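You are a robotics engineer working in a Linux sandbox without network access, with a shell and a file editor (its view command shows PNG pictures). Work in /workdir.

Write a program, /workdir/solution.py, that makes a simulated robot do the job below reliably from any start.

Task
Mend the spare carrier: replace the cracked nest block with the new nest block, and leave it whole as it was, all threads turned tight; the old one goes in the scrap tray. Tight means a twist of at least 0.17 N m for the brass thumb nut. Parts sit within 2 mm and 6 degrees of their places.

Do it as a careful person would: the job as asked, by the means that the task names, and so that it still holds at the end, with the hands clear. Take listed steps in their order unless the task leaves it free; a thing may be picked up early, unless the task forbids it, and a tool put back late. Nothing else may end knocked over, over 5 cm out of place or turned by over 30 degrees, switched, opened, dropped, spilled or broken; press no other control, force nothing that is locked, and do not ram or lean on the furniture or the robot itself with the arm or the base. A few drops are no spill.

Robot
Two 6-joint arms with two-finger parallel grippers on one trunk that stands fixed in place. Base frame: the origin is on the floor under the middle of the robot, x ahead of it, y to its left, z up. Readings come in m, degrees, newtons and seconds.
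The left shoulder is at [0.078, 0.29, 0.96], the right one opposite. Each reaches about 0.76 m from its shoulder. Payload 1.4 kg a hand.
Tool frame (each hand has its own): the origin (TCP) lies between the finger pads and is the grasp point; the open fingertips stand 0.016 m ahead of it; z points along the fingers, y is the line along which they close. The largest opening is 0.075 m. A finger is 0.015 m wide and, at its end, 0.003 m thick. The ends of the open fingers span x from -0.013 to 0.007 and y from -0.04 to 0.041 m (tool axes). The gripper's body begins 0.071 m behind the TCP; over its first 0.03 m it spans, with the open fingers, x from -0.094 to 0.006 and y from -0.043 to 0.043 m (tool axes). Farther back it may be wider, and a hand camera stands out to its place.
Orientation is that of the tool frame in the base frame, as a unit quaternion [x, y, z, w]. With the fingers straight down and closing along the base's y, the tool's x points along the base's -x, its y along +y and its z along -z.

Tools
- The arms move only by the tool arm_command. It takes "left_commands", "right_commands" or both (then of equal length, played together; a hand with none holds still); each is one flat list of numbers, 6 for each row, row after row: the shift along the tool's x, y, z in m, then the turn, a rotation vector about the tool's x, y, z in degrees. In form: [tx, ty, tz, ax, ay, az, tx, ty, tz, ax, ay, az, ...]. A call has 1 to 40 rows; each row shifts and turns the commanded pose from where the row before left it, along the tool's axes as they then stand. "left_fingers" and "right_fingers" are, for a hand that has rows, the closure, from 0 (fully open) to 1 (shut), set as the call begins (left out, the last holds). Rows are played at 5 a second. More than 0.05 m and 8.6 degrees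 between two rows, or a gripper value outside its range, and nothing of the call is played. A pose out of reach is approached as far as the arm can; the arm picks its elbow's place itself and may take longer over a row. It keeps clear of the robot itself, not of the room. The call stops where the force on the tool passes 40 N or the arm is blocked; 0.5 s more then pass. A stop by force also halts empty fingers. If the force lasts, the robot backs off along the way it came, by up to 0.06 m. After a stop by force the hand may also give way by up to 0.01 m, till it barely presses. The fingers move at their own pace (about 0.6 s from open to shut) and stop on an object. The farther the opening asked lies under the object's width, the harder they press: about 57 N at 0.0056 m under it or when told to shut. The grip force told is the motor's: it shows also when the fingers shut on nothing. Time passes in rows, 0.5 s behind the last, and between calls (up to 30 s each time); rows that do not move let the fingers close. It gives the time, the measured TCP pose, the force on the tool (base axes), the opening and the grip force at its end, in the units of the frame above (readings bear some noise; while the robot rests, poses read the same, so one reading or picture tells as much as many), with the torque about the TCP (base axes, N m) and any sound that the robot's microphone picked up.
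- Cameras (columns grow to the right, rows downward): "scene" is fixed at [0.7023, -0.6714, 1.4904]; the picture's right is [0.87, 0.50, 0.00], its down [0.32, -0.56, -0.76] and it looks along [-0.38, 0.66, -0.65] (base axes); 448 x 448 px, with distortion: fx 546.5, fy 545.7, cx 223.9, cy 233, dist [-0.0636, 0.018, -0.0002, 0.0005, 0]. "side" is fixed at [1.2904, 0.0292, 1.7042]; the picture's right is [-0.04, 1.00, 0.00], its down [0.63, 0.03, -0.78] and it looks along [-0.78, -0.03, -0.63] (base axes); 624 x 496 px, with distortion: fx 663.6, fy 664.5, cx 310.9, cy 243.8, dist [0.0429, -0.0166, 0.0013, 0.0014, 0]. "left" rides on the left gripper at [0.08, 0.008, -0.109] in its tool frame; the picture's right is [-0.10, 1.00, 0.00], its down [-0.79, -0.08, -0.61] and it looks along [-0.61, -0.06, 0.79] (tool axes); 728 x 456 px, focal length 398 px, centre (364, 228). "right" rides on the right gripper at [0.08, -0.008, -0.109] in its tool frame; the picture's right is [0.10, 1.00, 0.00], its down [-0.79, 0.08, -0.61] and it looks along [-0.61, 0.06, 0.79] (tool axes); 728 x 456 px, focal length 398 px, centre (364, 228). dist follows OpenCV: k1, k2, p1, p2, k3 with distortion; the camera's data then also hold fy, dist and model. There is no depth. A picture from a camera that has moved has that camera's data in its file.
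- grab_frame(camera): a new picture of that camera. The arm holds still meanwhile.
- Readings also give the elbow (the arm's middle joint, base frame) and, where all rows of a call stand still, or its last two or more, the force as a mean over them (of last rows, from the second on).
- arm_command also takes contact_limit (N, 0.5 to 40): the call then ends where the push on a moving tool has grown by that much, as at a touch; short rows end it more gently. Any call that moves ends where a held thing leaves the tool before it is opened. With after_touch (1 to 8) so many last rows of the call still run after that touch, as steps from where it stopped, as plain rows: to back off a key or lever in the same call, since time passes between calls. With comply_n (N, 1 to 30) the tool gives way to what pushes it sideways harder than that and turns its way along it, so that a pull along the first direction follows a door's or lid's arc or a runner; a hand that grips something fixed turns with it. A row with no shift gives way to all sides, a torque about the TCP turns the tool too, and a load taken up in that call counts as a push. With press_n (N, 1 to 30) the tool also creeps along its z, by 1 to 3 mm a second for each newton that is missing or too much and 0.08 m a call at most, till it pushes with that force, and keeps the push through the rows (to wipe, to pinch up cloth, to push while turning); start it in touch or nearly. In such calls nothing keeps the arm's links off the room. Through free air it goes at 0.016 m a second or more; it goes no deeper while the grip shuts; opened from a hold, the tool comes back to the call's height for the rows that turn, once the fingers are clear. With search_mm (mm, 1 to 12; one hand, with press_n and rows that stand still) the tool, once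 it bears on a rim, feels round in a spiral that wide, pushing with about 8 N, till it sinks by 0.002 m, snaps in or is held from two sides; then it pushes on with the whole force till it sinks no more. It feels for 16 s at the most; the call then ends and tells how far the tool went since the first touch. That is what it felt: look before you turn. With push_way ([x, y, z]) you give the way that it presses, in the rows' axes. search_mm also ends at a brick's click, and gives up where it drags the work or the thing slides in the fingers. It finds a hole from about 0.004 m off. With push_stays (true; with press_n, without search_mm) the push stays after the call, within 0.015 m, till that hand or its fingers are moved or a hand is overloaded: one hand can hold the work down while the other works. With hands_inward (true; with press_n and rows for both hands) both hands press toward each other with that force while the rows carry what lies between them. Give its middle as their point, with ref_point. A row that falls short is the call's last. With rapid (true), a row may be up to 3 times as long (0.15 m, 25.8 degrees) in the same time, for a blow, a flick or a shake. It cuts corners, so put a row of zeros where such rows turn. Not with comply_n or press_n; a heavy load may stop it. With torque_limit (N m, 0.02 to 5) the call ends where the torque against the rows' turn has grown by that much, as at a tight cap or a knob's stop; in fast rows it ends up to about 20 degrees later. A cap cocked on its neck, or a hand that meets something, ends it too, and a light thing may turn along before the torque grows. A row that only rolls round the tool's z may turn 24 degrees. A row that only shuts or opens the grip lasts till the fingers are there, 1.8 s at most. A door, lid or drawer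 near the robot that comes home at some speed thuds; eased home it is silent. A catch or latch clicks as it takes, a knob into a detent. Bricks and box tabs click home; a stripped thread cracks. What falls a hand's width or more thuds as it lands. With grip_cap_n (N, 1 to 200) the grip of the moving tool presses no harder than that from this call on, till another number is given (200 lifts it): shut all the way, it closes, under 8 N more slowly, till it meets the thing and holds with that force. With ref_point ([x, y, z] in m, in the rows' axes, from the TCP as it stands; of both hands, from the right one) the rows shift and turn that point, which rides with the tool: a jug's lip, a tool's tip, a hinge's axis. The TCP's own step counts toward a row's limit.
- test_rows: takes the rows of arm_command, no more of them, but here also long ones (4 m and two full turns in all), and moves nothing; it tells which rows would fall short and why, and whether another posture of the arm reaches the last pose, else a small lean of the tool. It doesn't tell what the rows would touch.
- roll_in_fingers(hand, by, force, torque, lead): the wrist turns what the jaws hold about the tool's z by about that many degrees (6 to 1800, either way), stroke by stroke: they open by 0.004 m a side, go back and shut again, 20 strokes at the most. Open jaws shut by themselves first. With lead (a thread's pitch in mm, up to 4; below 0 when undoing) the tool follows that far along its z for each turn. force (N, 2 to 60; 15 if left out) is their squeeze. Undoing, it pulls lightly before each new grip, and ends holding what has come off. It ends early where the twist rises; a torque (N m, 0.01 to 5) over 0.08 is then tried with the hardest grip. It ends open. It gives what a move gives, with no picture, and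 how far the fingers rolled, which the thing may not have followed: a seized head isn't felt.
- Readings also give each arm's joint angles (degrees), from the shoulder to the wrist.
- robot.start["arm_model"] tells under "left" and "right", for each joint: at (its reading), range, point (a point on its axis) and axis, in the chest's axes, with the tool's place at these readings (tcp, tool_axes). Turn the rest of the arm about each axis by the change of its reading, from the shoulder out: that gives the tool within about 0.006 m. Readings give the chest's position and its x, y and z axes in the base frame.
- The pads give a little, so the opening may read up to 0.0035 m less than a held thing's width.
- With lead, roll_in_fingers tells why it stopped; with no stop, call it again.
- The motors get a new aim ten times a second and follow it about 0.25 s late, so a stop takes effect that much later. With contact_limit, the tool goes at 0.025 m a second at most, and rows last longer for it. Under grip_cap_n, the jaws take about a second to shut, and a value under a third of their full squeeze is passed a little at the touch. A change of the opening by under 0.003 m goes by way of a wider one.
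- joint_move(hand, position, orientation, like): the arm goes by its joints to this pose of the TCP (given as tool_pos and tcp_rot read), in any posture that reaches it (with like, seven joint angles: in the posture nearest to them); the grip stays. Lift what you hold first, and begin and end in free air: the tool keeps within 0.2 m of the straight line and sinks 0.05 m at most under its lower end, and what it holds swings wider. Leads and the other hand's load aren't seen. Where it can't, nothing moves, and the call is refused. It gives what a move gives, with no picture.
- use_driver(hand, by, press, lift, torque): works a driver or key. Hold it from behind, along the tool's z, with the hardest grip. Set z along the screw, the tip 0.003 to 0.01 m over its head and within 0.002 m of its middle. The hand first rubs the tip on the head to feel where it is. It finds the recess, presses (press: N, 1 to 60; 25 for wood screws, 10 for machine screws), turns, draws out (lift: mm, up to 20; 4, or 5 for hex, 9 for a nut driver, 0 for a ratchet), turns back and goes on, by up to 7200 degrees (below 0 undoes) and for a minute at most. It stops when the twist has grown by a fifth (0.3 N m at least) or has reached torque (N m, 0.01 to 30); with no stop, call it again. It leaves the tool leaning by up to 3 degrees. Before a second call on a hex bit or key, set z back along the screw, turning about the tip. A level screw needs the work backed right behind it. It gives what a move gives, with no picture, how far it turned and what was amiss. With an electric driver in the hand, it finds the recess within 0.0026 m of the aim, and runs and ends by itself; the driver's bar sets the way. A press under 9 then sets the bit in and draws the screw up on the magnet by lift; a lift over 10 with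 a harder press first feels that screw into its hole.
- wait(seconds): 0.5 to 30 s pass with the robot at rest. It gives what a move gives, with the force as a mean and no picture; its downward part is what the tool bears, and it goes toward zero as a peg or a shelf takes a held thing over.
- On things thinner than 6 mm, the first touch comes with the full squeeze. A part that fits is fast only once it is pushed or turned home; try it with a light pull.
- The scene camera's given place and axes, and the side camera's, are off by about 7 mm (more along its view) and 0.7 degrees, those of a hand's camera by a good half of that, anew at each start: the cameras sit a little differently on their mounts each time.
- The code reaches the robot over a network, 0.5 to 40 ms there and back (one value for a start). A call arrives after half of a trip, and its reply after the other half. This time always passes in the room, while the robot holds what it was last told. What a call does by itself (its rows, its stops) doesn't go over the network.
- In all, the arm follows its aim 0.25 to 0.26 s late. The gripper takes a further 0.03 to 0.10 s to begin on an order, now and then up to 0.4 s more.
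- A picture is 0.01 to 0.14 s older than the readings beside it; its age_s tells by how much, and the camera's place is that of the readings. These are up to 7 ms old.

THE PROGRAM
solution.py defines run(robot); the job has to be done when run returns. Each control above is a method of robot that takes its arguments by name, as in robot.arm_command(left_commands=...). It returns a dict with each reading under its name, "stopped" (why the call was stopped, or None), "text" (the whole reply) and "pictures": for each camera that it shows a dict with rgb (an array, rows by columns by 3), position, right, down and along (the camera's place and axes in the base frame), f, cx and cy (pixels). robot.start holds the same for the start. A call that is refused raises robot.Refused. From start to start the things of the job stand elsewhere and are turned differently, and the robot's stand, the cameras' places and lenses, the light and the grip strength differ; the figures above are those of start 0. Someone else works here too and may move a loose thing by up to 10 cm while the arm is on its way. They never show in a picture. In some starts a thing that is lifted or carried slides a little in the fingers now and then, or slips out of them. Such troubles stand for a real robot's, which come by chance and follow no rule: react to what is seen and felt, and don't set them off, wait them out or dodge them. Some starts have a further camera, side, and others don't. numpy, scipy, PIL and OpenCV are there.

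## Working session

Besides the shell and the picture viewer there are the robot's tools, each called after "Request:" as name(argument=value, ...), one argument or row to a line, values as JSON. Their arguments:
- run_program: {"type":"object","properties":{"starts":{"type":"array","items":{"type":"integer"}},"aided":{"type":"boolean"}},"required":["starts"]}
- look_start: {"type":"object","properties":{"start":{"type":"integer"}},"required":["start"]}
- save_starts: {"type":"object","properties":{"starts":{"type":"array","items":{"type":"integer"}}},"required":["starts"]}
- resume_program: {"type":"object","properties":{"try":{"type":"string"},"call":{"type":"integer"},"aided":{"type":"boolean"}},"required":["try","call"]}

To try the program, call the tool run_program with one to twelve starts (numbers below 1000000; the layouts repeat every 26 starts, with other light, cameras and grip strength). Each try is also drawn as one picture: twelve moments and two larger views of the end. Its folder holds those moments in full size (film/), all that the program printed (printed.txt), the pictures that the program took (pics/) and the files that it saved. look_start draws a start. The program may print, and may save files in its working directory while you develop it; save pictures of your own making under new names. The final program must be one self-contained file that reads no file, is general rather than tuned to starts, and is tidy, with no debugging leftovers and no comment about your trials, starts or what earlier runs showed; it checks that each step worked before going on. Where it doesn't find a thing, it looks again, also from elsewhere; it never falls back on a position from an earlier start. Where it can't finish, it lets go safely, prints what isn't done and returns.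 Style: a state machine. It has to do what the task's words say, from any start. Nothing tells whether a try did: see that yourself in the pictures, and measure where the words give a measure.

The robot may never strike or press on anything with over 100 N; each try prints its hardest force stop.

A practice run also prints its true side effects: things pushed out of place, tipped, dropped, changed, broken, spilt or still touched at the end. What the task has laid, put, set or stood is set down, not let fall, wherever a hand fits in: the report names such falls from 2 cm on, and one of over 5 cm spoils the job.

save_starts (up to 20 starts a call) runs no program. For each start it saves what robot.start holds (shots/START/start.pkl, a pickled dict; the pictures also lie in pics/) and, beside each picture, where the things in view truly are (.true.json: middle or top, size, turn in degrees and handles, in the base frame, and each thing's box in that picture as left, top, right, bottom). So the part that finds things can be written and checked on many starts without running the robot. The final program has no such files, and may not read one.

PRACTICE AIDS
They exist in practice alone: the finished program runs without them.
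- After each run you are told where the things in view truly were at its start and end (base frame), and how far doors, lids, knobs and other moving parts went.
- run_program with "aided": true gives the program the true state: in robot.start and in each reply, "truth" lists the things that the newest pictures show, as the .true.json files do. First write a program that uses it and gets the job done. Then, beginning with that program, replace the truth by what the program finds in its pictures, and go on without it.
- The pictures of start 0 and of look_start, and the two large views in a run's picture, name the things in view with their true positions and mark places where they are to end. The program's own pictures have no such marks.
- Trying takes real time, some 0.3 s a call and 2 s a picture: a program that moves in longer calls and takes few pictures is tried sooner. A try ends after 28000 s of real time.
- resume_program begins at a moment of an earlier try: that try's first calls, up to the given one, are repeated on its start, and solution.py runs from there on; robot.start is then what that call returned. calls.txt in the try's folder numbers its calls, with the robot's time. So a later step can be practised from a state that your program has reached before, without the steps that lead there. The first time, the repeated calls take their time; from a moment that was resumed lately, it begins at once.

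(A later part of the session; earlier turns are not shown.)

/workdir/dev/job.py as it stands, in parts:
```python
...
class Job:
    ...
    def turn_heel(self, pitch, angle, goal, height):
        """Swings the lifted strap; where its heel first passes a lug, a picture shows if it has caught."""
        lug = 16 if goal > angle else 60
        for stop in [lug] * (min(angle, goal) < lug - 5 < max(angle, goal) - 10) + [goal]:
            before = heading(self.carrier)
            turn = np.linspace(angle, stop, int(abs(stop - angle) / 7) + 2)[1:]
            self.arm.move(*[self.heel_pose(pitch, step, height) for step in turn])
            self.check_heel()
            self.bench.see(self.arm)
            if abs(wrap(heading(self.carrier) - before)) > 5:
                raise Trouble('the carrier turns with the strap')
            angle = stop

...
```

```bash
cd /workdir && sed -n 345,422p dev/core.py; cat dev/devrun.py; cat dev/sends.py; cat dev/off.py; cat dev/grid.py
```

```text
            angles = np.arange(8) * np.pi / 8
            across = np.array([np.linalg.norm(dx * np.cos(a) + dy * np.sin(a), axis=2) for a in angles], np.float32)
            clean = (across - 1.5 * np.roll(across, 4, axis=0) - 0.2).clip(0)
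            round_kernel = cv2.getStructuringElement(cv2.MORPH_ELLIPSE, (2 * blur - 1,) * 2)
            maps = [cv2.GaussianBlur(cv2.dilate(e / (e + 1.5), round_kernel), (0, 0), 0.7 * blur) for e in clean]
            maps = np.array(maps)
            self.edge_maps[blur] = (maps - 0.6 * maps.mean(0) - 0.05) * self.free
        return self.edge_maps[blur]

    def search(self, shape, poses, reach=0.0, step=1.5, blur=2, others=(), keep=1):
        """The best matches among the poses, each also shifted by up to reach (mm) along its x and y."""
        line = np.arange(-int(reach / step), int(reach / step) + 1) * step * MM
        shifts = np.array([(x, y, 0) for x in line for y in line])
        maps, found = self.edges(blur), []
        sparse = np.arange(len(shape.points)) % (1 + len(shape.points) // 400) == 0
        for pose in poses:
            chosen = self.unhidden(shape, pose, others) & sparse
            normals = self.normals(shape, pose, chosen)[1]
            channel = np.rint(np.arctan2(normals[:, 1], normals[:, 0]) * 8 / np.pi).astype(int) % 8
            local = inv(self.pose) @ pose
            points = apply(local, shape.points[chosen])[None] + (shifts @ local[:3, :3].T)[:, None]
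            scores = maps[(channel, *self.cells(self.project(points.astype(np.float32))))].sum(1)
            found.append((scores.max(), pose @ frame(np.eye(3), shifts[scores.argmax()])))
        return [pose for _, pose in sorted(found, key=lambda item: -item[0])[:keep]]

    def nearest_edges(self, pixels, normals, brighter, radius):
        """How far along its normal each point's edge lies (pixels), and how distinct that edge is."""
        steps = np.arange(-radius - 1, radius + 1.01, 0.5)
        profile = 0
        for aside in (-1.5, 0, 1.5):
            grid = (pixels + aside * normals[:, ::-1] * (-1, 1))[:, None] + steps[:, None] * normals[:, None]
            profile = profile + cv2.remap(self.lab, grid.astype(np.float32), None, cv2.INTER_LINEAR) / 3
        change = profile[:, 2:] - profile[:, :-2]
        size = np.linalg.norm(change, axis=2) * (change[..., 0] * brighter[:, None] >= 0)
        before, middle, after, steps = size[:, :-2], size[:, 1:-1], size[:, 2:], steps[2:-2]
        strength = middle / (middle + 4) * ((middle >= before) & (middle > after) & (middle > 1))
        best = np.arange(len(size)), (strength * np.exp(-0.5 * (steps / (0.8 * radius)) ** 2)).argmax(1)
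        bend = np.minimum(before[best] - 2 * middle[best] + after[best], -1e-6)
        return steps[best[1]] + (0.25 * (before[best] - after[best]) / bend).clip(-0.25, 0.25), strength[best]

    def fit(self, shape, pose, sigma, radii=(6, 4, 3, 2, 2), others=(), prior=None):
        """Fits the outline to the picture's edges, held near the prior pose by sigma.

        Gives the pose, the share of the visible outline that lies on edges, and its number of points."""
        back = inv(pose if prior is None else prior)
        for radius in radii:
            chosen = self.unhidden(shape, pose, others)
            chosen &= self.free[self.cells(self.project(apply(inv(self.pose) @ pose, shape.points)))] > 0
            if chosen.sum() < 8:
                return pose, 0.0, 0
            pixels, normals, brighter = self.normals(shape, pose, chosen)
            offsets, weights = self.nearest_edges(pixels, normals, brighter, radius)
            targets, own = pixels + offsets[:, None] * normals, shape.points[chosen]
            for turn in range(6):
                local = inv(self.pose) @ pose
                points = apply(local, own)
                miss = ((targets - self.project(points)) * normals).sum(1)
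                slope = np.c_[normals, -(normals * points[:, :2]).sum(1) / points[:, 2]]
                slope = (slope * self.focal[0] / points[:, 2:]) @ local[:3, :3]
                slope = np.c_[slope, np.cross(own, slope)]
                trust = weights / (1 + (miss / max(0.6, 0.5 * radius * 0.7 ** turn)) ** 2) ** 2
                normal = slope.T @ (slope * trust[:, None]) + np.diag(sigma ** -2.0)
                pose = pose @ twist(np.linalg.solve(normal, slope.T @ (trust * miss) - untwist(back @ pose) / sigma ** 2))
        return pose, float(((np.abs(miss) < 0.9) & (weights > 0.25)).mean()), int(chosen.sum())

    def match(self, shape, poses, reach, sigma, others=()):
        """Searches and then fits; gives the best of the fits."""
        scale = self.focal[0] * MM / np.linalg.norm(poses[0][:3, 3] - self.pose[:3, 3])
        step = 2.0 if reach > 10 else 1.0
        blur = int(np.clip(round(0.6 * step * scale), 1, 3))
        starts = self.search(shape, poses, reach, step, blur, others, keep=3)
        radii = (3 * blur + 1, 2 * blur + 1, blur + 1, 2, 2)
        return max((self.fit(shape, start, sigma, radii, others) for start in starts), key=lambda fit: fit[1] * fit[2] ** 0.5)


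def level(place, height, yaw=0.0):
    """An upright pose at a place on the bench (m)."""
    return frame(at(yaw=yaw)[:3, :3], (place[0], place[1], height))
import sys; sys.path.append('/workdir/dev')
import time, traceback, pickle, os
import job, core
from job import *
from dbg import *
VERB=[True]; TRUTH=[[]]; OUT=[None]
def log(*a):
    if OUT[0] is None: OUT[0]=open('log.txt','w')
    print(*a,file=OUT[0],flush=True)
job.print=lambda *a: (log('!!',*a),print(*a))
class Log(Count):
    """logs calls"""
    def __getattr__(s,name):
        f=getattr(s.r,name)
        def g(**k):
            s.n+=1; r=f(**k); s.clock=r.get('clock',s.__dict__.get('clock',0)); s.last=r
            if r.get('stopped') or 'out of reach' in r.get('text',''): log('   STOP call',s.n,r['stopped'],'|',' '.join(l for l in r['text'].split('\n') if ': [' not in l)[:400])
            if name=='grab_frame':
                t=r.get('truth') or []; TRUTH[0]=t.get('things',[]) if isinstance(t,dict) else t
            return r
        return g
def true(name,end=None):
    c=[t for t in TRUTH[0] if t['name']==name and 'centre' in t]
    if end is not None and c:
        y=J[0].carrier[1,3]; c=[t for t in c if (t['centre'][1]-y)*end>0]
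    return c[0] if c else None
def true_rise(end):
    t=true('brass thumb nut',end); C=true('spare carrier')
    if not t: return ''
    z=(t['centre'][2]-0.851)*1e3; f=(t['yaw']-(C['yaw'] if C else -90))/360
    return f'TRUE {f+round(z-f):.2f}'
def true_strap(end):
    t=true('strap clamp',end); C=true('spare carrier')
    return f"TRUE {wrap(end*(t['yaw']-(C['yaw'] if C else -90))-60,180)+60:.0f} z {(t['centre'][2]-0.828)*1e3:.0f} tilt {t.get('tilt')}" if t else ''
def true_thing(name):
    t=true(name); return f"TRUE {t['centre']} {t['yaw']} tilt {t.get('tilt')}" if t else ''
J=[None]
def patch(cls,name,after):
    f=getattr(cls,name)
    def g(self,*a,**k):
        r=f(self,*a,**k); after(self,r,*a,**k); return r
    g.__name__=name; setattr(cls,name,g)
def n(): return J[0].robot.n if J[0] else 0
def F(arm): return np.array(arm.reply[arm.hand+'_contact_force']).round(1)
def rel(arm):
    j=J[0]; C=j.bench.known.get(arm.hand,j.bench.carrier)
    if C is None: return None
    return (apply(inv(C)@arm.pose@at(-1,0,FINGERTIP),np.zeros(3))*1e3).round(1)
def a_see(b,view,arm,v0=None,held=()):
    log(f'   [{n()}] see {arm.hand} C',(b.carrier[:2,3]*1e3).round(1),round(heading(b.carrier),1),'tip',rel(arm),'op',round(arm.opening,1),true_thing('spare carrier'))
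    if VERB[0]: draw(view,b.solids()+list(held),1.0,f'v{n():04d}.jpg')
patch(Bench,'see',a_see)
patch(Bench,'nut_rise',lambda b,r,v,e: log(f'   [{n()}] nut {e} seen {r:.2f} count {J[0].nuts[e].rise:.2f}',true_rise(e)))
patch(Bench,'strap_state',lambda b,r,v,e: log(f'   [{n()}] strap {e}',np.round(r,1),true_strap(e)))
patch(Bench,'held_strap_height',lambda b,r,v,e,a,h: log(f'   [{n()}] heldstrap {e} seen {r:.1f} expected {h:.1f} top {10+J[0].nuts[e].rise:.1f}',true_strap(e)))
def a_block(b,r,view,colour,*a):
    log(f'   [{n()}] block_near {colour}',None if r is None else f'{(r[:3,3]*1e3).round(1)} rel {offset(r,b.carrier).round(1)}',true_thing('new nest block' if colour==NEW else 'cracked nest block'))
    if r is not None and VERB[0]: draw(view,[(BLOCK,r)],1.0,f'b{n():04d}.jpg')
patch(Bench,'block_near',a_block)
def a_tray(b,r,view,*a):
    log(f'   [{n()}] tray_near',None if r is None else f'{(r[:3,3]*1e3).round(1)} {heading(r):.1f}')
    if r is not None and VERB[0]: draw(view,[(TRAY,r)],1.0,f't{n():04d}.jpg')
patch(Bench,'tray_near',a_tray)
patch(Arm,'settle',lambda a,r,goal,*x,**k: log(f'   [{n()}] settle miss',mm(a.miss(goal)),'F',F(a)))
patch(Arm,'jaws',lambda a,r,o,*x,**k: log(f'   [{n()}] jaws {o} -> {a.opening:.1f} tip',rel(a),'F',F(a)) if o==0 or o<30 else None)
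def a_held(j,r,view):
    log(f'   [{n()}] held rel',offset(j.arm.pose@j.in_hand,j.carrier).round(1),'in hand',mm(untwist(j.in_hand)),true_thing('new nest block' if j.wanted==NEW else 'cracked nest block'))
    if VERB[0]: draw(view,[(BLOCK,view.pose@inv(j.arm.mount)@j.in_hand)],1.0,f'h{n():04d}.jpg')
patch(Job,'measure_in_hand',a_held)
patch(Job,'plan_turns',lambda j,r,*a: log('   plan_turns',r))
patch(Job,'plan_pick',lambda j,r,*a: log('   plan_pick',r))
def a_roll(j,r,grasp,yaw,holding,**o):
    if o.get('rest'): log(f'   [{n()}] roll {yaw:.0f} hold {holding} Mz {j.arm.moment[2]:.3f} F',F(j.arm))
patch(Job,'roll',a_roll)
SENDS=[]
_send=Arm.send
def send(self,commands,**o):
    q0,l0,lag=self.joints.copy(),self.lead(),self.lag(self.joints); who=[f.name for f in traceback.extract_stack()[-5:-1]]
    try: _send(self,commands,**o)
    finally: SENDS.append(dict(n=n(),hand=self.hand,who=who,q0=q0,l0=l0,lag=lag,q1=self.joints.copy(),l1=self.lead(),rows=len(commands),F=F(self),M=self.moment,op=self.opening,tip=rel(self)))
Arm.send=send
def go(robot,ck=None,until=None,setup=None,verbose=True,tries=None):
    VERB[0]=verbose
    if ck:
        j=pickle.load(open(ck,'rb')); j.robot=Log(robot,j.robot); j.bench.robot=j.robot
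        for a in j.arms.values(): a.robot=j.robot
    else:
        j=Job(Log(robot))
    J[0]=j
    if tries: j.TRIES=tries
    if setup: setup(j)
    try:
        while j.state!='finish':
            log(f'== {j.state} end {j.end} {j.wanted} call {j.robot.n} clock {j.robot.__dict__.get("clock",0):.0f} real {time.time()-j.robot.t0:.0f}')
            pickle.dump(j,open(f'ck{j.robot.n}.pkl','wb'))
            if until and until(j): break
            j.step()
        else: j.run()
    except Exception:
        traceback.print_exc(file=sys.stdout); log(traceback.format_exc())
    pickle.dump(SENDS,open('sends.pkl','wb'))
    log(f'== end call {j.robot.n} clock {j.robot.__dict__.get("clock",0):.0f} real {time.time()-j.robot.t0:.0f}')
    return j
import sys; sys.path.append('/workdir/dev')
from off import *
R,a,b=sys.argv[1],int(sys.argv[2]),int(sys.argv[3])
S=pickle.load(open(f'/workdir/runs/{R}/sends.pkl','rb')); j=ck(R,cks(R)[0])
d=lambda v: ' '.join(f'{x:6.2f}' for x in np.degrees(v))
for s in S:
    if a<=s['n']<=b:
        ch=j.arms[s['hand']].chain; tip=lambda q: (ch.forward(q)[0]@at(-1,0,FINGERTIP))[:3,3]*1e3
        print(s['n'],s['hand'][0],'/'.join(s['who'][-3:])[-24:].rjust(24),s['rows'],'tip',s['tip'],'cmd-',(tip(s['q1']+s['l1'])-tip(s['q1'])).round(1),'F',s['F'],'op',round(s['op'],1))
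        if len(sys.argv)>4: print('      dq',d(s['q1']-s['q0']),'| lead',d(s['l1']),'| q',np.degrees(s['q1']).round(0))
import sys; sys.path.append('/workdir/dev')
import json,glob
from PIL import Image
from job import *; from dbg import *
def pic(run,name):
    d=json.load(open(f'/workdir/runs/{run}/pics/{name}.json')); d['rgb']=np.array(Image.open(f'/workdir/runs/{run}/pics/{name}.png').convert('RGB')); return d
def ck(run,n): return pickle.load(open(f'/workdir/runs/{run}/ck{n}.pkl','rb'))
def crop(view,things,box,s):
    im=draw(view,things,s); x0,y0,x1,y1=box; return im[int(y0*s):int(y1*s),int(x0*s):int(x1*s)]
import re,os
def names(run):
    calls=[int(l.split()[0]) for l in open(f'/workdir/runs/{run}/calls.txt') if 'grab_frame' in l]
    files=sorted([f[:-4] for f in os.listdir(f'/workdir/runs/{run}/pics') if f.endswith('.png') and not f.startswith('000')],key=lambda f:int(f.split('_')[0]))
    return dict(zip(calls[-len(files):],files))
def cks(run): return sorted(int(f[2:-4]) for f in os.listdir(f'/workdir/runs/{run}') if f.startswith('ck'))
def replay_view(run,n,op):
    """job state of the checkpoint before n, and the view of call n with the carrier fitted"""
    name=names(run)[n]; hand=name.split('_')[1]; K=cks(run); j=ck(run,max(k for k in K if k<n)); j2=ck(run,min([k for k in K if k>=n]+[K[-1]]))
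    arm=j2.arms[hand]; b=j.bench; v=View(pic(run,name)); read=v.pose@inv(arm.nominal_mount)
    q=arm.posture(read); v.pose=nudged(read,arm.correction(q))@arm.mount; v.mask_fingers(arm.mount,op)
    b.parts={k:({'s':STRAP,'n':NUT}[k[0][0]] if k!='block' else BLOCK,p[1]) for k,p in b.parts.items()}
    b.unsure|={('strap',1),('strap',-1)}
    C=j2.bench.known.get(hand,j2.bench.carrier)
    P,sh,c=v.match(b.assembly(),[C@at(z=z,yaw=y) for y in range(-6,7,3) for z in (-8,0,8)],30,spread(20,15,4,5))
    b.carrier=levelled(P,PLATE); v.pose=b.carrier@inv(P)@v.pose
    return j,v,(round(sh,2),c)
import sys,cv2,numpy as np,os
# grid.py ncols scale [crop x0,y0,x1,y1 | -] files...
n=int(sys.argv[1]); sc=float(sys.argv[2]); crop=sys.argv[3]
ims=[]
for f in sys.argv[4:]:
    im=cv2.imread(f)
    if crop!='-':
        x0,y0,x1,y1=map(int,crop.split(',')); im=im[y0:y1,x0:x1]
    im=cv2.resize(im,None,fx=sc,fy=sc,interpolation=cv2.INTER_CUBIC if sc>1 else cv2.INTER_AREA)
    cv2.putText(im,os.path.basename(f)[:-4],(5,16),0,0.5,(0,255,255),1); ims.append(im)
H=max(i.shape[0] for i in ims);W=max(i.shape[1] for i in ims)
rows=(len(ims)+n-1)//n
M=np.zeros((rows*H,n*W,3),np.uint8)
for k,i in enumerate(ims): M[k//n*H:k//n*H+i.shape[0],k%n*W:k%n*W+i.shape[1]]=i
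cv2.imwrite('/workdir/dev/m.png',M)
```

```bash
cd /workdir && python3 - <<'E'
s=open('dev/job.py').read()
s=s.replace("""        for stop in [lug] * (min(angle, goal) < lug - 5 < max(angle, goal) - 10) + [goal]:
""","""        for stop in (lug, goal) if min(angle, goal) < lug - 5 < max(angle, goal) - 10 else (goal,):
""")
open('dev/job.py','w').write(s)
E
grep -v "nut .* seen\| see \|settle" runs/022_start5/log.txt | grep -v "jaws 0 -> 2[2-4]" | head -80; echo; awk '/== swing_in/{f=1} f' runs/022_start5/log.txt | cut -c1-220 | head -70
```

```text
== survey end 1 brown call 0 clock 0 real 1
== loosen end 1 brown call 5 clock 8 real 10
   plan_turns ('left', 10, -140.0, 50.0)
   plan_turns ('left', 10, -130.0, 35.0)
== swing_out end 1 brown call 102 clock 143 real 264
   [105] strap 1 [0.4 9.8] TRUE 0 z 10 tilt 0
   [115] jaws 0 -> 19.2 tip [ 0.4 72.  21.5] F [-4.2  3.2  1.1]
   [117] heldstrap 1 seen 14.9 expected 14.9 top 15.3 TRUE 0 z 15 tilt 1
   [128] jaws 23.5 -> 23.0 tip [-22.5  52.6  13.5] F [0.4 0.8 0.7]
   [132] strap 1 [87.7  0.3] TRUE 88 z 0 tilt 0
== loosen end -1 brown call 132 clock 172 real 307
   plan_turns ('right', 10, -65.0, 115.0)
   plan_turns ('right', 10, -65.0, 115.0)
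== swing_out end -1 brown call 202 clock 292 real 506
   [205] strap -1 [0.2 9.6] TRUE 0 z 10 tilt 0
   [216] jaws 0 -> 19.2 tip [ -0.4 -72.8  21.1] F [-5.   0.2 -0.4]
   [218] heldstrap -1 seen 14.5 expected 14.6 top 15.3 TRUE 0 z 15 tilt 1
   [229] jaws 23.5 -> 23.0 tip [-20.8 -51.7  10.1] F [0.5 0.1 0.9]
   [233] strap -1 [88.5  0.4] TRUE 89 z 0 tilt 0
== pick end -1 brown call 233 clock 324 real 562
   [234] tray_near [ 409.2 -293.6  800. ] -0.1
   plan_pick ('right', 28, np.float64(-2.402212659049721), True)
   [243] jaws 0 -> 43.2 tip [ 2.4  0.4 18.5] F [ 1.1 -1.2  4.6]
   [245] held rel [-3.5 -3.4 13.7 -0.4  1.1 -0.3] in hand [   9.7    0.2   30.     0.3 -151.5    0.1] TRUE [0.409, -0.095, 0.849] -93.0 tilt 1
== scrap end -1 brown call 246 clock 339 real 587
   [248] held rel [   2.5 -209.4   21.    -0.2   -0.1    2.2] in hand [   9.5    0.1   30.2    0.4 -151.5    0.1] TRUE [0.404, -0.297, 0.86] -90.0 tilt 1
   [248] tray_near [ 419.6 -297.7  800. ] 0.2
   [255] block_near brown [ 417.3 -299.6  801.6] rel [   9.5 -214.   -20.4   -0.6    0.6    2.3] TRUE [0.412, -0.303, 0.818] -90.0 tilt 0
== pick end -1 yellow call 255 clock 354 real 613
   [256] block_near yellow None TRUE [0.512, 0.151, 0.814] 78.0 tilt 0
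   [256] block_near yellow [502.6 155.4 801.5] rel [ 76.3 244.1 -20.5  -0.3   0.5  -8.9] TRUE [0.512, 0.151, 0.814] 78.0 tilt 0
   [262] block_near yellow [511.  151.5 799.2] rel [ 84.1 245.4 -22.8  -0.1   0.4 -10.1] TRUE [0.512, 0.151, 0.814] 78.0 tilt 0
   plan_pick ('left', 28, np.float64(-13.095995929854308), np.True_)
   [265] block_near yellow [511.9 151.8 799.3] rel [ 85.  245.8 -22.7   0.3   0.   -9.9] TRUE [0.512, 0.151, 0.814] 78.0 tilt 0
   [270] block_near yellow [512.  151.4 798.9] rel [ 85.1 245.4 -23.1   0.2  -0.2 -10. ] TRUE [0.512, 0.151, 0.814] 78.0 tilt 0
   [272] jaws 0 -> 43.2 tip [ 86.6 244.9  -5.4] F [-1.1  0.9  2.8]
   [274] held rel [ 79.9 247.   13.1   0.4   1.4 -10.4] in hand [   9.5    0.3   29.2    0.  -151.5    0.2] TRUE [0.507, 0.153, 0.849] 78.0 tilt 1
== seat end -1 yellow call 276 clock 382 real 657
   [278] held rel [-58.2   2.1  15.5   0.2   0.3  -0.2] in hand [   9.6    0.3   29.    -0.  -151.6    0.2] TRUE [0.357, -0.086, 0.851] 88.0 tilt 0
   [289] held rel [-2.3  2.4 12.6  0.5  0.2  0.1] in hand [   9.7    0.4   29.    -0.1 -151.5    0.4] TRUE [0.409, -0.092, 0.847] 88.0 tilt 1
   [297] held rel [-0.7  1.3  8.6  0.1 -0.1 -0.4] in hand [   9.7    0.3   28.9    0.  -151.5    0.2] TRUE [0.414, -0.089, 0.845] 88.0 tilt 1
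   [305] held rel [ 0.4  1.2  8.3  0.  -0.  -0. ] in hand [   9.7    0.3   28.9    0.1 -151.5    0.2] TRUE [0.414, -0.09, 0.844] 88.0 tilt 0
   [313] held rel [0.1 0.6 9.1 0.1 0.  0. ] in hand [   9.6    0.4   29.    -0.  -151.5    0.4] TRUE [0.413, -0.091, 0.845] 88.0 tilt 0
   [315] held rel [-0.2  0.6 -0.5 -0.  -0.1  0. ] in hand [   9.6    0.4   29.    -0.  -151.5    0.3] TRUE [0.413, -0.091, 0.836] 88.0 tilt 1
   [321] block_near yellow [413.5 -88.1 822.2] rel [-0.4  0.3  0.2 -0.  -0.  -0. ] TRUE [0.413, -0.092, 0.836] 88.0 tilt 0
== swing_in end 1 yellow call 321 clock 423 real 733
   [324] strap 1 [88.1  0.6] TRUE 88 z 0 tilt 0
!! swing_in: the fingers do not get down beside the strap
== swing_in end 1 yellow call 340 clock 440 real 756
   [343] strap 1 [88.1  0.7] TRUE 88 z 0 tilt 0
!! swing_in: the fingers do not get down beside the strap
== swing_in end 1 yellow call 357 clock 454 real 779
   [360] strap 1 [88.1  0.6] TRUE 88 z 0 tilt 0
!! swing_in: the fingers do not get down beside the strap
== swing_in end 1 yellow call 372 clock 467 real 800
   [375] strap 1 [88.1  0.5] TRUE 88 z 0 tilt 0
!! swing_in: the fingers do not get down beside the strap
== swing_in end 1 yellow call 390 clock 483 real 821
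!! Not done: clamp it and tighten the nuts.
== end call 391 clock 487 real 825

== swing_in end 1 yellow call 321 clock 423 real 733
   [324] see left C [414.1 -88.4] -2.9 tip [-22.   52.9  55.2] op 33.3 TRUE [0.413, -0.092, 0.828] -92.0 tilt 0
   [324] strap 1 [88.1  0.6] TRUE 88 z 0 tilt 0
   [326] settle miss [ 0.  -1.1  0.3 -0.1  0.1 -0. ] F [ 1.6 -2.4  0.3]
   [327] see left C [413.4 -88.8] -2.9 tip [-25.7  55.6  24. ] op 33.3 TRUE [0.413, -0.092, 0.828] -92.0 tilt 0
   [332] settle miss [ 1.3 -1.5  2.   0.4  0.3 -0. ] F [-2.6  2.3 -1.5]
   [333] see left C [413.8 -88.7] -2.9 tip [-24.8  53.4  12.9] op 33.3 TRUE [0.413, -0.092, 0.828] -92.0 tilt 0
   [339] settle miss [ 0.7 -0.2 -2.2 -0.1  0.1  0.2] F [-5.3  7.   0.6]
!! swing_in: the fingers do not get down beside the strap
== swing_in end 1 yellow call 340 clock 440 real 756
   [343] see left C [413.7 -88.8] -2.9 tip [-21.9  52.9  49.2] op 33.3 TRUE [0.413, -0.092, 0.828] -92.0 tilt 0
   [343] strap 1 [88.1  0.7] TRUE 88 z 0 tilt 0
   [346] settle miss [ 0.5 -1.   1.3  0.1 -0.   0.2] F [-1.7  4.3 -2.1]
   [347] see left C [413.5 -89. ] -2.9 tip [-27.8  54.4  21.4] op 33.3 TRUE [0.413, -0.092, 0.828] -92.0 tilt 0
   [349] settle miss [ 0.5 -0.4  0.5 -0.1 -0.1  0. ] F [-2.5  3.2  0.8]
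   [350] see left C [414.4 -88.3] -2.8 tip [-25.4  51.2  14.9] op 33.3 TRUE [0.413, -0.092, 0.828] -92.0 tilt 0
   [356] settle miss [ 1.7  1.3 -2.3  0.7  0.5  0.5] F [ 0.2 -5.1  5.7]
!! swing_in: the fingers do not get down beside the strap
== swing_in end 1 yellow call 357 clock 454 real 779
   [360] see left C [413.7 -88.8] -2.9 tip [-20.9  56.   47.9] op 33.3 TRUE [0.413, -0.092, 0.828] -92.0 tilt 0
   [360] strap 1 [88.1  0.6] TRUE 88 z 0 tilt 0
   [362] settle miss [-0.   0.5 -0.4 -0.5 -0.2  0.2] F [-2.8  5.4 -1. ]
   [363] see left C [413.7 -88.9] -2.8 tip [-27.6  52.6  23. ] op 33.3 TRUE [0.413, -0.092, 0.828] -92.0 tilt 0
   [364] settle miss [-1.6  0.1 -0.1  0.5  0.2 -0.2] F [-2.   1.3  1.2]
   [365] see left C [414.1 -88.1] -2.6 tip [-22.   50.4  16.3] op 33.3 TRUE [0.413, -0.092, 0.828] -92.0 tilt 0
   [371] settle miss [ 1.4  0.4 -2.9  0.3 -0.3  0.3] F [ 0.  -3.2  2.5]
!! swing_in: the fingers do not get down beside the strap
== swing_in end 1 yellow call 372 clock 467 real 800
   [375] see left C [413.9 -88.4] -2.8 tip [-16.9  51.3  50.5] op 33.3 TRUE [0.413, -0.092, 0.828] -92.0 tilt 0
   [375] strap 1 [88.1  0.5] TRUE 88 z 0 tilt 0
   [380] settle miss [ 1.4 -0.3  1.  -0.  -0.1  0. ] F [-1.4  4.6 -0.9]
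   [381] see left C [413.5 -88.6] -2.7 tip [-28.1  54.4  21.8] op 33.3 TRUE [0.413, -0.092, 0.828] -92.0 tilt 0
   [382] settle miss [-0.4  0.7  0.8  0.3  0.1 -0.1] F [-5.1  5.3  0.3]
   [383] see left C [414.3 -87.8] -2.6 tip [-24.4  49.9  14.6] op 33.3 TRUE [0.413, -0.092, 0.828] -92.0 tilt 0
   [389] settle miss [ 1.2  1.5 -2.8  0.9  0.5  0.3] F [ 0.3 -6.5  6.6]
!! swing_in: the fingers do not get down beside the strap
== swing_in end 1 yellow call 390 clock 483 real 821
!! Not done: clamp it and tighten the nuts.
== end call 391 clock 487 real 825
```

```bash
cd /workdir && python3 dev/sends.py 022_start5 324 390; ls runs/022_start5/ | grep v03; awk '/== swing_out/{f=1} f' runs/022_start9/log.txt | cut -c1-220 | head -90
```

```text
325 l    take_heel/move/follow 5 tip [-29.6  54.5  23.7] cmd- [ -0.6   0.2 -10.4] F [0.8 0.6 2.7] op 33.3
326 l       take_heel/g/settle 1 tip [-28.5  54.1  23.7] cmd- [ 1.4 -2.7 -2. ] F [ 1.6 -2.4  0.3] op 33.3
328 l    take_heel/move/follow 3 tip [-23.6  54.4  17. ] cmd- [ 6.4 -8.1 -2.9] F [-5.4  5.1  0. ] op 33.3
329 l       take_heel/g/settle 1 tip [-27.1  56.9  10.5] cmd- [ 2.5 -2.7 -0.7] F [ 2.8 -3.2  1.1] op 33.3
330 l       take_heel/g/settle 1 tip [-26.   56.5  11.4] cmd- [  7.4 -10.    8.1] F [-1.2  0.9 -2.5] op 33.3
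331 l       take_heel/g/settle 1 tip [-26.4  55.8  11.6] cmd- [ 8.5 -9.6  8.8] F [-2.5  3.3 -1.7] op 33.3
332 l       take_heel/g/settle 1 tip [-24.3  54.1  13.6] cmd- [ 7.  -8.5  7.5] F [-2.6  2.3 -1.5] op 33.3
334 l    take_heel/move/follow 3 tip [-20.3  53.1  14.6] cmd- [ 3.1 -1.  -5.8] F [-5.8  5.8 -0.7] op 33.3
335 l       take_heel/g/settle 1 tip [-21.3  54.1  13.4] cmd- [-3.   4.6 -6.8] F [ 3.8 -4.9  1.9] op 33.3
336 l       take_heel/g/settle 1 tip [-22.   53.3  13.6] cmd- [ 1.7  0.4 -7.2] F [ 4.1 -4.4  3.9] op 33.3
337 l       take_heel/g/settle 1 tip [-20.7  53.2  14.4] cmd- [ 2.1 -1.8 -6.5] F [-4.7  6.1 -0.6] op 33.3
338 l       take_heel/g/settle 1 tip [-21.   52.9  13.9] cmd- [ 0.8  0.5 -8.6] F [ 2.5 -4.8  4.4] op 33.3
339 l       take_heel/g/settle 1 tip [-21.   52.8  13.6] cmd- [ 2.  -1.6 -6.6] F [-5.3  7.   0.6] op 33.3
340 l     back_off/move/follow 6 tip [-20.1  52.8  65.5] cmd- [ 3.6 -4.5 15.9] F [-0.4  0.2 -4. ] op 33.3
341 l             swing/g/jaws 1 tip [-20.2  53.   65.6] cmd- [ 3.6 -4.7 15.8] F [ 0.7  0.  -2.8] op 33.3
342 l      swing/travel/follow 5 tip [-23.   53.1  48.5] cmd- [ 1.8 -1.  -9.3] F [ 1.3 -1.2  3.3] op 33.3
344 l    take_heel/move/follow 5 tip [-29.5  54.7  21.9] cmd- [ -0.   -1.  -10.8] F [0.7 0.5 3.2] op 33.3
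345 l       take_heel/g/settle 1 tip [-29.2  54.3  22.5] cmd- [ 3.4 -4.2  3.5] F [-1.9  3.4 -0.2] op 33.3
346 l       take_heel/g/settle 1 tip [-29.   53.9  22.8] cmd- [ 4.9 -6.5  5.3] F [-1.7  4.3 -2.1] op 33.3
348 l    take_heel/move/follow 2 tip [-24.3  54.2  13.7] cmd- [ 8.3 -4.5 -1. ] F [-5.7  6.7  0.6] op 33.3
349 l       take_heel/g/settle 1 tip [-23.5  53.1  15.1] cmd- [ 7.  -5.2  3.6] F [-2.5  3.2  0.8] op 33.3
351 l    take_heel/move/follow 4 tip [-22.   50.4  13.7] cmd- [ 8.4 -4.3 -5.2] F [-7.4  5.2  2.9] op 33.3
352 l       take_heel/g/settle 1 tip [-21.8  50.9  13.9] cmd- [ 4.1  6.8 -8.9] F [ 2.1 -4.9  5.7] op 33.3
353 l       take_heel/g/settle 1 tip [-21.9  51.   13.9] cmd- [ 4.4  6.4 -9.2] F [ 0.  -5.6  5.6] op 33.3
354 l       take_heel/g/settle 1 tip [-22.   51.2  13.9] cmd- [ 7.3  4.6 -7.2] F [-7.6  5.   0.1] op 33.3
355 l       take_heel/g/settle 1 tip [-22.   51.1  13.8] cmd- [ 7.3  4.9 -8. ] F [-7.4  4.9  0.8] op 33.3
356 l       take_heel/g/settle 1 tip [-21.9  51.1  13.9] cmd- [  6.    8.1 -10.3] F [ 0.2 -5.1  5.7] op 33.3
357 l     back_off/move/follow 6 tip [-20.8  54.3  64.7] cmd- [ 7.4 -1.6 17.1] F [ 0.   0.7 -2.9] op 33.3
358 l             swing/g/jaws 1 tip [-20.9  54.4  65. ] cmd- [ 7.5 -1.7 16.8] F [-0.5  0.6 -4.2] op 33.3
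359 l      swing/travel/follow 5 tip [-23.3  54.7  47.8] cmd- [ 3.7 -3.9 -1.8] F [-3.8  6.9 -0.4] op 33.3
361 l    take_heel/move/follow 5 tip [-30.4  54.4  18.2] cmd- [ -0.5   0.4 -10.7] F [1.5 1.5 3. ] op 33.3
362 l       take_heel/g/settle 1 tip [-28.5  52.4  24.3] cmd- [ 1.7 -1.2  0.2] F [-2.8  5.4 -1. ] op 33.3
364 l    take_heel/move/follow 3 tip [-21.4  52.7  15.6] cmd- [  0.6   1.  -12.8] F [-2.   1.3  1.2] op 33.3
366 l    take_heel/move/follow 3 tip [-22.1  51.9  13.6] cmd- [ 5.7 -0.3 -8.9] F [-7.6  6.5  0.9] op 33.3
367 l       take_heel/g/settle 1 tip [-22.   51.6  13.9] cmd- [ 6.7 -2.3 -2. ] F [-4.7  1.4  2.3] op 33.3
368 l       take_heel/g/settle 1 tip [-21.8  52.   14.1] cmd- [ 6.5  1.8 -1.3] F [-0.8 -1.   2.7] op 33.3
369 l       take_heel/g/settle 1 tip [-21.8  52.   14.2] cmd- [ 6.8  2.2 -1.2] F [ 0.  -1.2  2.1] op 33.3
370 l       take_heel/g/settle 1 tip [-21.8  52.   14.2] cmd- [ 7.2  2.7 -1. ] F [ 0.8 -2.4  1.7] op 33.3
371 l       take_heel/g/settle 1 tip [-21.7  52.1  14.2] cmd- [ 7.6  3.1 -0.8] F [ 0.  -3.2  2.5] op 33.3
372 l     back_off/move/follow 6 tip [-20.9  53.5  61.6] cmd- [ 6.4  0.3 18.4] F [-0.6  0.4 -3.2] op 33.3
373 l             swing/g/jaws 1 tip [-21.1  53.9  61.6] cmd- [ 6.6 -0.2 18.4] F [-1.1  0.7 -3.8] op 33.3
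374 l      swing/travel/follow 5 tip [-17.6  50.4  50.8] cmd- [ 2.8 -0.4 -4.5] F [-1.1  1.9  2.1] op 33.3
376 l    take_heel/move/follow 5 tip [-30.7  54.2  19.5] cmd- [ -3.5  -2.3 -10.8] F [ 1.2 -0.6  3.9] op 33.3
377 l       take_heel/g/settle 1 tip [-29.   55.1  20.3] cmd- [ 3.9 -1.1  4.4] F [-1.8  3.2 -1.9] op 33.3
378 l       take_heel/g/settle 1 tip [-29.6  54.7  22.5] cmd- [ 1.6 -4.1  2.8] F [-3.   5.5 -1.1] op 33.3
379 l       take_heel/g/settle 1 tip [-28.1  55.4  22.6] cmd- [ 4.5 -5.8  3.6] F [-3.2  3.7  0. ] op 33.3
380 l       take_heel/g/settle 1 tip [-29.9  53.3  22.9] cmd- [ 3.6 -7.6  4.6] F [-1.4  4.6 -0.9] op 33.3
382 l    take_heel/move/follow 3 tip [-22.6  52.   14.7] cmd- [ 6.9 -6.2 -1.6] F [-5.1  5.3  0.3] op 33.3
384 l    take_heel/move/follow 3 tip [-21.7  49.7  13.9] cmd- [ 8.2 -3.2 -5.6] F [-6.3  5.6  1.8] op 33.3
385 l       take_heel/g/settle 1 tip [-21.4  50.5  14.3] cmd- [ 4.1  9.  -9.9] F [ 0.1 -5.3  6. ] op 33.3
386 l       take_heel/g/settle 1 tip [-21.5  50.7  14.2] cmd- [ 7.3  6.9 -7.3] F [-5.9  5.3  1.4] op 33.3
387 l       take_heel/g/settle 1 tip [-21.2  50.9  14.2] cmd- [  3.8   8.7 -10.9] F [ 0.  -4.5  6.2] op 33.3
388 l       take_heel/g/settle 1 tip [-21.4  50.9  14.2] cmd- [ 7.9  7.5 -8.1] F [-6.5  5.4  1.5] op 33.3
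389 l       take_heel/g/settle 1 tip [-21.3  50.9  14.3] cmd- [  3.8   9.  -12.1] F [ 0.3 -6.5  6.6] op 33.3
390 l     back_off/move/follow 6 tip [-21.2  52.5  65. ] cmd- [ 7.9 -0.1 16.6] F [-1.1 -0.2 -3.2] op 33.3
v0305.jpg
v0313.jpg
v0315.jpg
v0321.jpg
v0324.jpg
v0327.jpg
v0333.jpg
v0343.jpg
v0347.jpg
v0350.jpg
v0360.jpg
v0363.jpg
v0365.jpg
v0375.jpg
v0381.jpg
v0383.jpg
== swing_out end 1 brown call 67 clock 114 real 235
   [70] see left C [432.    9.2] -0.3 tip [ 0.2 74.7 54.4] op 32.8 TRUE [0.418, 0.01, 0.828] -90.0 tilt 0
   [70] strap 1 [ 0.6 10.3] TRUE 0 z 10 tilt 0
   [71] settle miss [-0.6 -1.2 -0.2 -0.2 -0.   0.2] F [-0.2 -1.2  1.8]
   [72] see left C [432.    9.1] -0.4 tip [-0.4 82.4 34.2] op 32.8 TRUE [0.418, 0.01, 0.828] -90.0 tilt 0
   [73] settle miss [ 1.6  0.1 -0.   0.  -0.4 -0. ] F [-1.6  2.1  2.8]
   [74] see left C [431.2   8.4] -0.5 tip [-1.2 77.8 25.2] op 32.8 TRUE [0.418, 0.01, 0.828] -90.0 tilt 0
   [76] settle miss [ 0.2 -0.9  0.  -0.  -0.2 -0.1] F [ 3.7 -0.2  1.9]
   [77] jaws 0 -> 19.1 tip [ 0.8 72.6 20.8] F [ 1.7 -0.2  1.9]
   [79] see left C [431.1   8.3] -0.5 tip [-1.1 74.5 25.8] op 19.1 TRUE [0.418, 0.01, 0.828] -90.0 tilt 0
   [79] heldstrap 1 seen 15.1 expected 15.3 top 15.3 TRUE 1 z 15 tilt 1
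   [81] see left C [431.    8.3] -0.4 tip [-6.9 73.8 25.9] op 19.1 TRUE [0.418, 0.01, 0.828] -90.0 tilt 0
   [83] see left C [430.6   8.2] -0.2 tip [-22.6  53.9  26.2] op 19.1 TRUE [0.417, 0.011, 0.828] -90.0 tilt 0
   [86] settle miss [ 1.7 -1.1 -0.7  0.4 -0.8  0.1] F [-3.9  4.1 -2.6]
   [87] settle miss [ 0.5  0.4  0.3 -0.2  0.  -0. ] F [ 0.6 -0.7  4.2]
   [88] jaws 23.5 -> 23.0 tip [-18.6  48.   11.5] F [-0.4 -0.6  2.5]
   [92] see left C [431.3   8.7] -0.1 tip [-22.9  48.5  54.2] op 32.9 TRUE [0.417, 0.011, 0.828] -90.0 tilt 0
   [92] strap 1 [99.5  0.3] TRUE 100 z 0 tilt 0
!! swing_out: the strap lies at 100 degrees and 0 mm, not at 88 and 0
== swing_out end 1 brown call 93 clock 142 real 279
   [96] see left C [430.6   8.3] -0.2 tip [-18.6  51.1  52.4] op 32.9 TRUE [0.417, 0.011, 0.828] -90.0 tilt 0
   [96] strap 1 [99.4  0.7] TRUE 100 z 0 tilt 0
   [97] settle miss [-1.1 -0.6 -0.1  0.3 -0.2 -0.4] F [1.1 1.  2.9]
   [98] see left C [430.5   8.3] -0.2 tip [-27.   48.3  24.2] op 32.9 TRUE [0.417, 0.011, 0.828] -90.0 tilt 0
   [99] settle miss [-0.4 -0.5  1.1 -0.1  0.  -0. ] F [-1.2 -1.9  2. ]
   [100] see left C [430.8   8.9] -0.0 tip [-23.6  46.6  14.7] op 32.9 TRUE [0.417, 0.011, 0.828] -90.0 tilt 0
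   [106] settle miss [ 1.1  1.6 -1.7  0.7 -0.3  0.2] F [-1.3  0.7  0.7]
!! swing_out: the fingers do not get down beside the strap
== swing_out end 1 brown call 107 clock 154 real 296
   [110] see left C [430.4   8.7] -0.0 tip [-17.8  49.2  53. ] op 32.9 TRUE [0.417, 0.011, 0.828] -90.0 tilt 0
   [110] strap 1 [99.6  0.7] TRUE 100 z 0 tilt 0
   [111] settle miss [ 0.2 -0.9  0.2  0.3  0.2 -0.4] F [0.4 0.3 3.5]
   [112] see left C [430.2   8.6] -0.1 tip [-28.   48.6  23.8] op 32.9 TRUE [0.417, 0.011, 0.828] -90.0 tilt 0
   [113] settle miss [-0.2 -1.2 -0.7  0.6 -0.4  0.1] F [-2.8  2.4  0.8]
   [114] see left C [430.5   9.4] 0.1 tip [-24.   47.1  16.2] op 32.9 TRUE [0.417, 0.011, 0.828] -90.0 tilt 0
   [120] settle miss [ 1.   0.8 -2.9  0.3  0.   0.4] F [-4.7  4.9  2.3]
!! swing_out: the fingers do not get down beside the strap
== swing_out end 1 brown call 121 clock 167 real 313
   [124] see left C [430.1   9.2] 0.0 tip [-18.8  51.3  49.6] op 32.9 TRUE [0.417, 0.011, 0.828] -90.0 tilt 0
   [124] strap 1 [99.5  0.7] TRUE 100 z 0 tilt 0
   [127] settle miss [-0.6 -1.6  0.9 -0.3 -0.  -0.4] F [-1.1  2.6  0.3]
   [128] see left C [429.9   9. ] 0.0 tip [-27.6  49.5  22.5] op 32.9 TRUE [0.417, 0.011, 0.828] -90.0 tilt 0
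   [130] settle miss [-0.  -0.4  0.2  0.2 -0.2  0.5] F [ 1.1 -1.8  2. ]
   [131] see left C [430.4   9.8] 0.2 tip [-24.7  45.9  15.3] op 32.9 TRUE [0.417, 0.011, 0.828] -90.0 tilt 0
   [137] settle miss [-2.4  1.3 -4.   0.5  0.8 -0.1] F [-0.2 -2.3  3.9]
!! swing_out: the fingers do not get down beside the strap
== swing_out end 1 brown call 138 clock 182 real 338
!! Not done: free the cracked block; put it in the scrap tray; seat the new block; clamp it and tighten the nuts.
== end call 139 clock 185 real 341
```

```bash
cd /workdir && python3 dev/grid.py 2 1.6 120,80,620,400 runs/022_start5/v0324.jpg runs/022_start5/v0333.jpg runs/022_start5/v0350.jpg runs/022_start5/v0383.jpg
```

```text
(no output)
```

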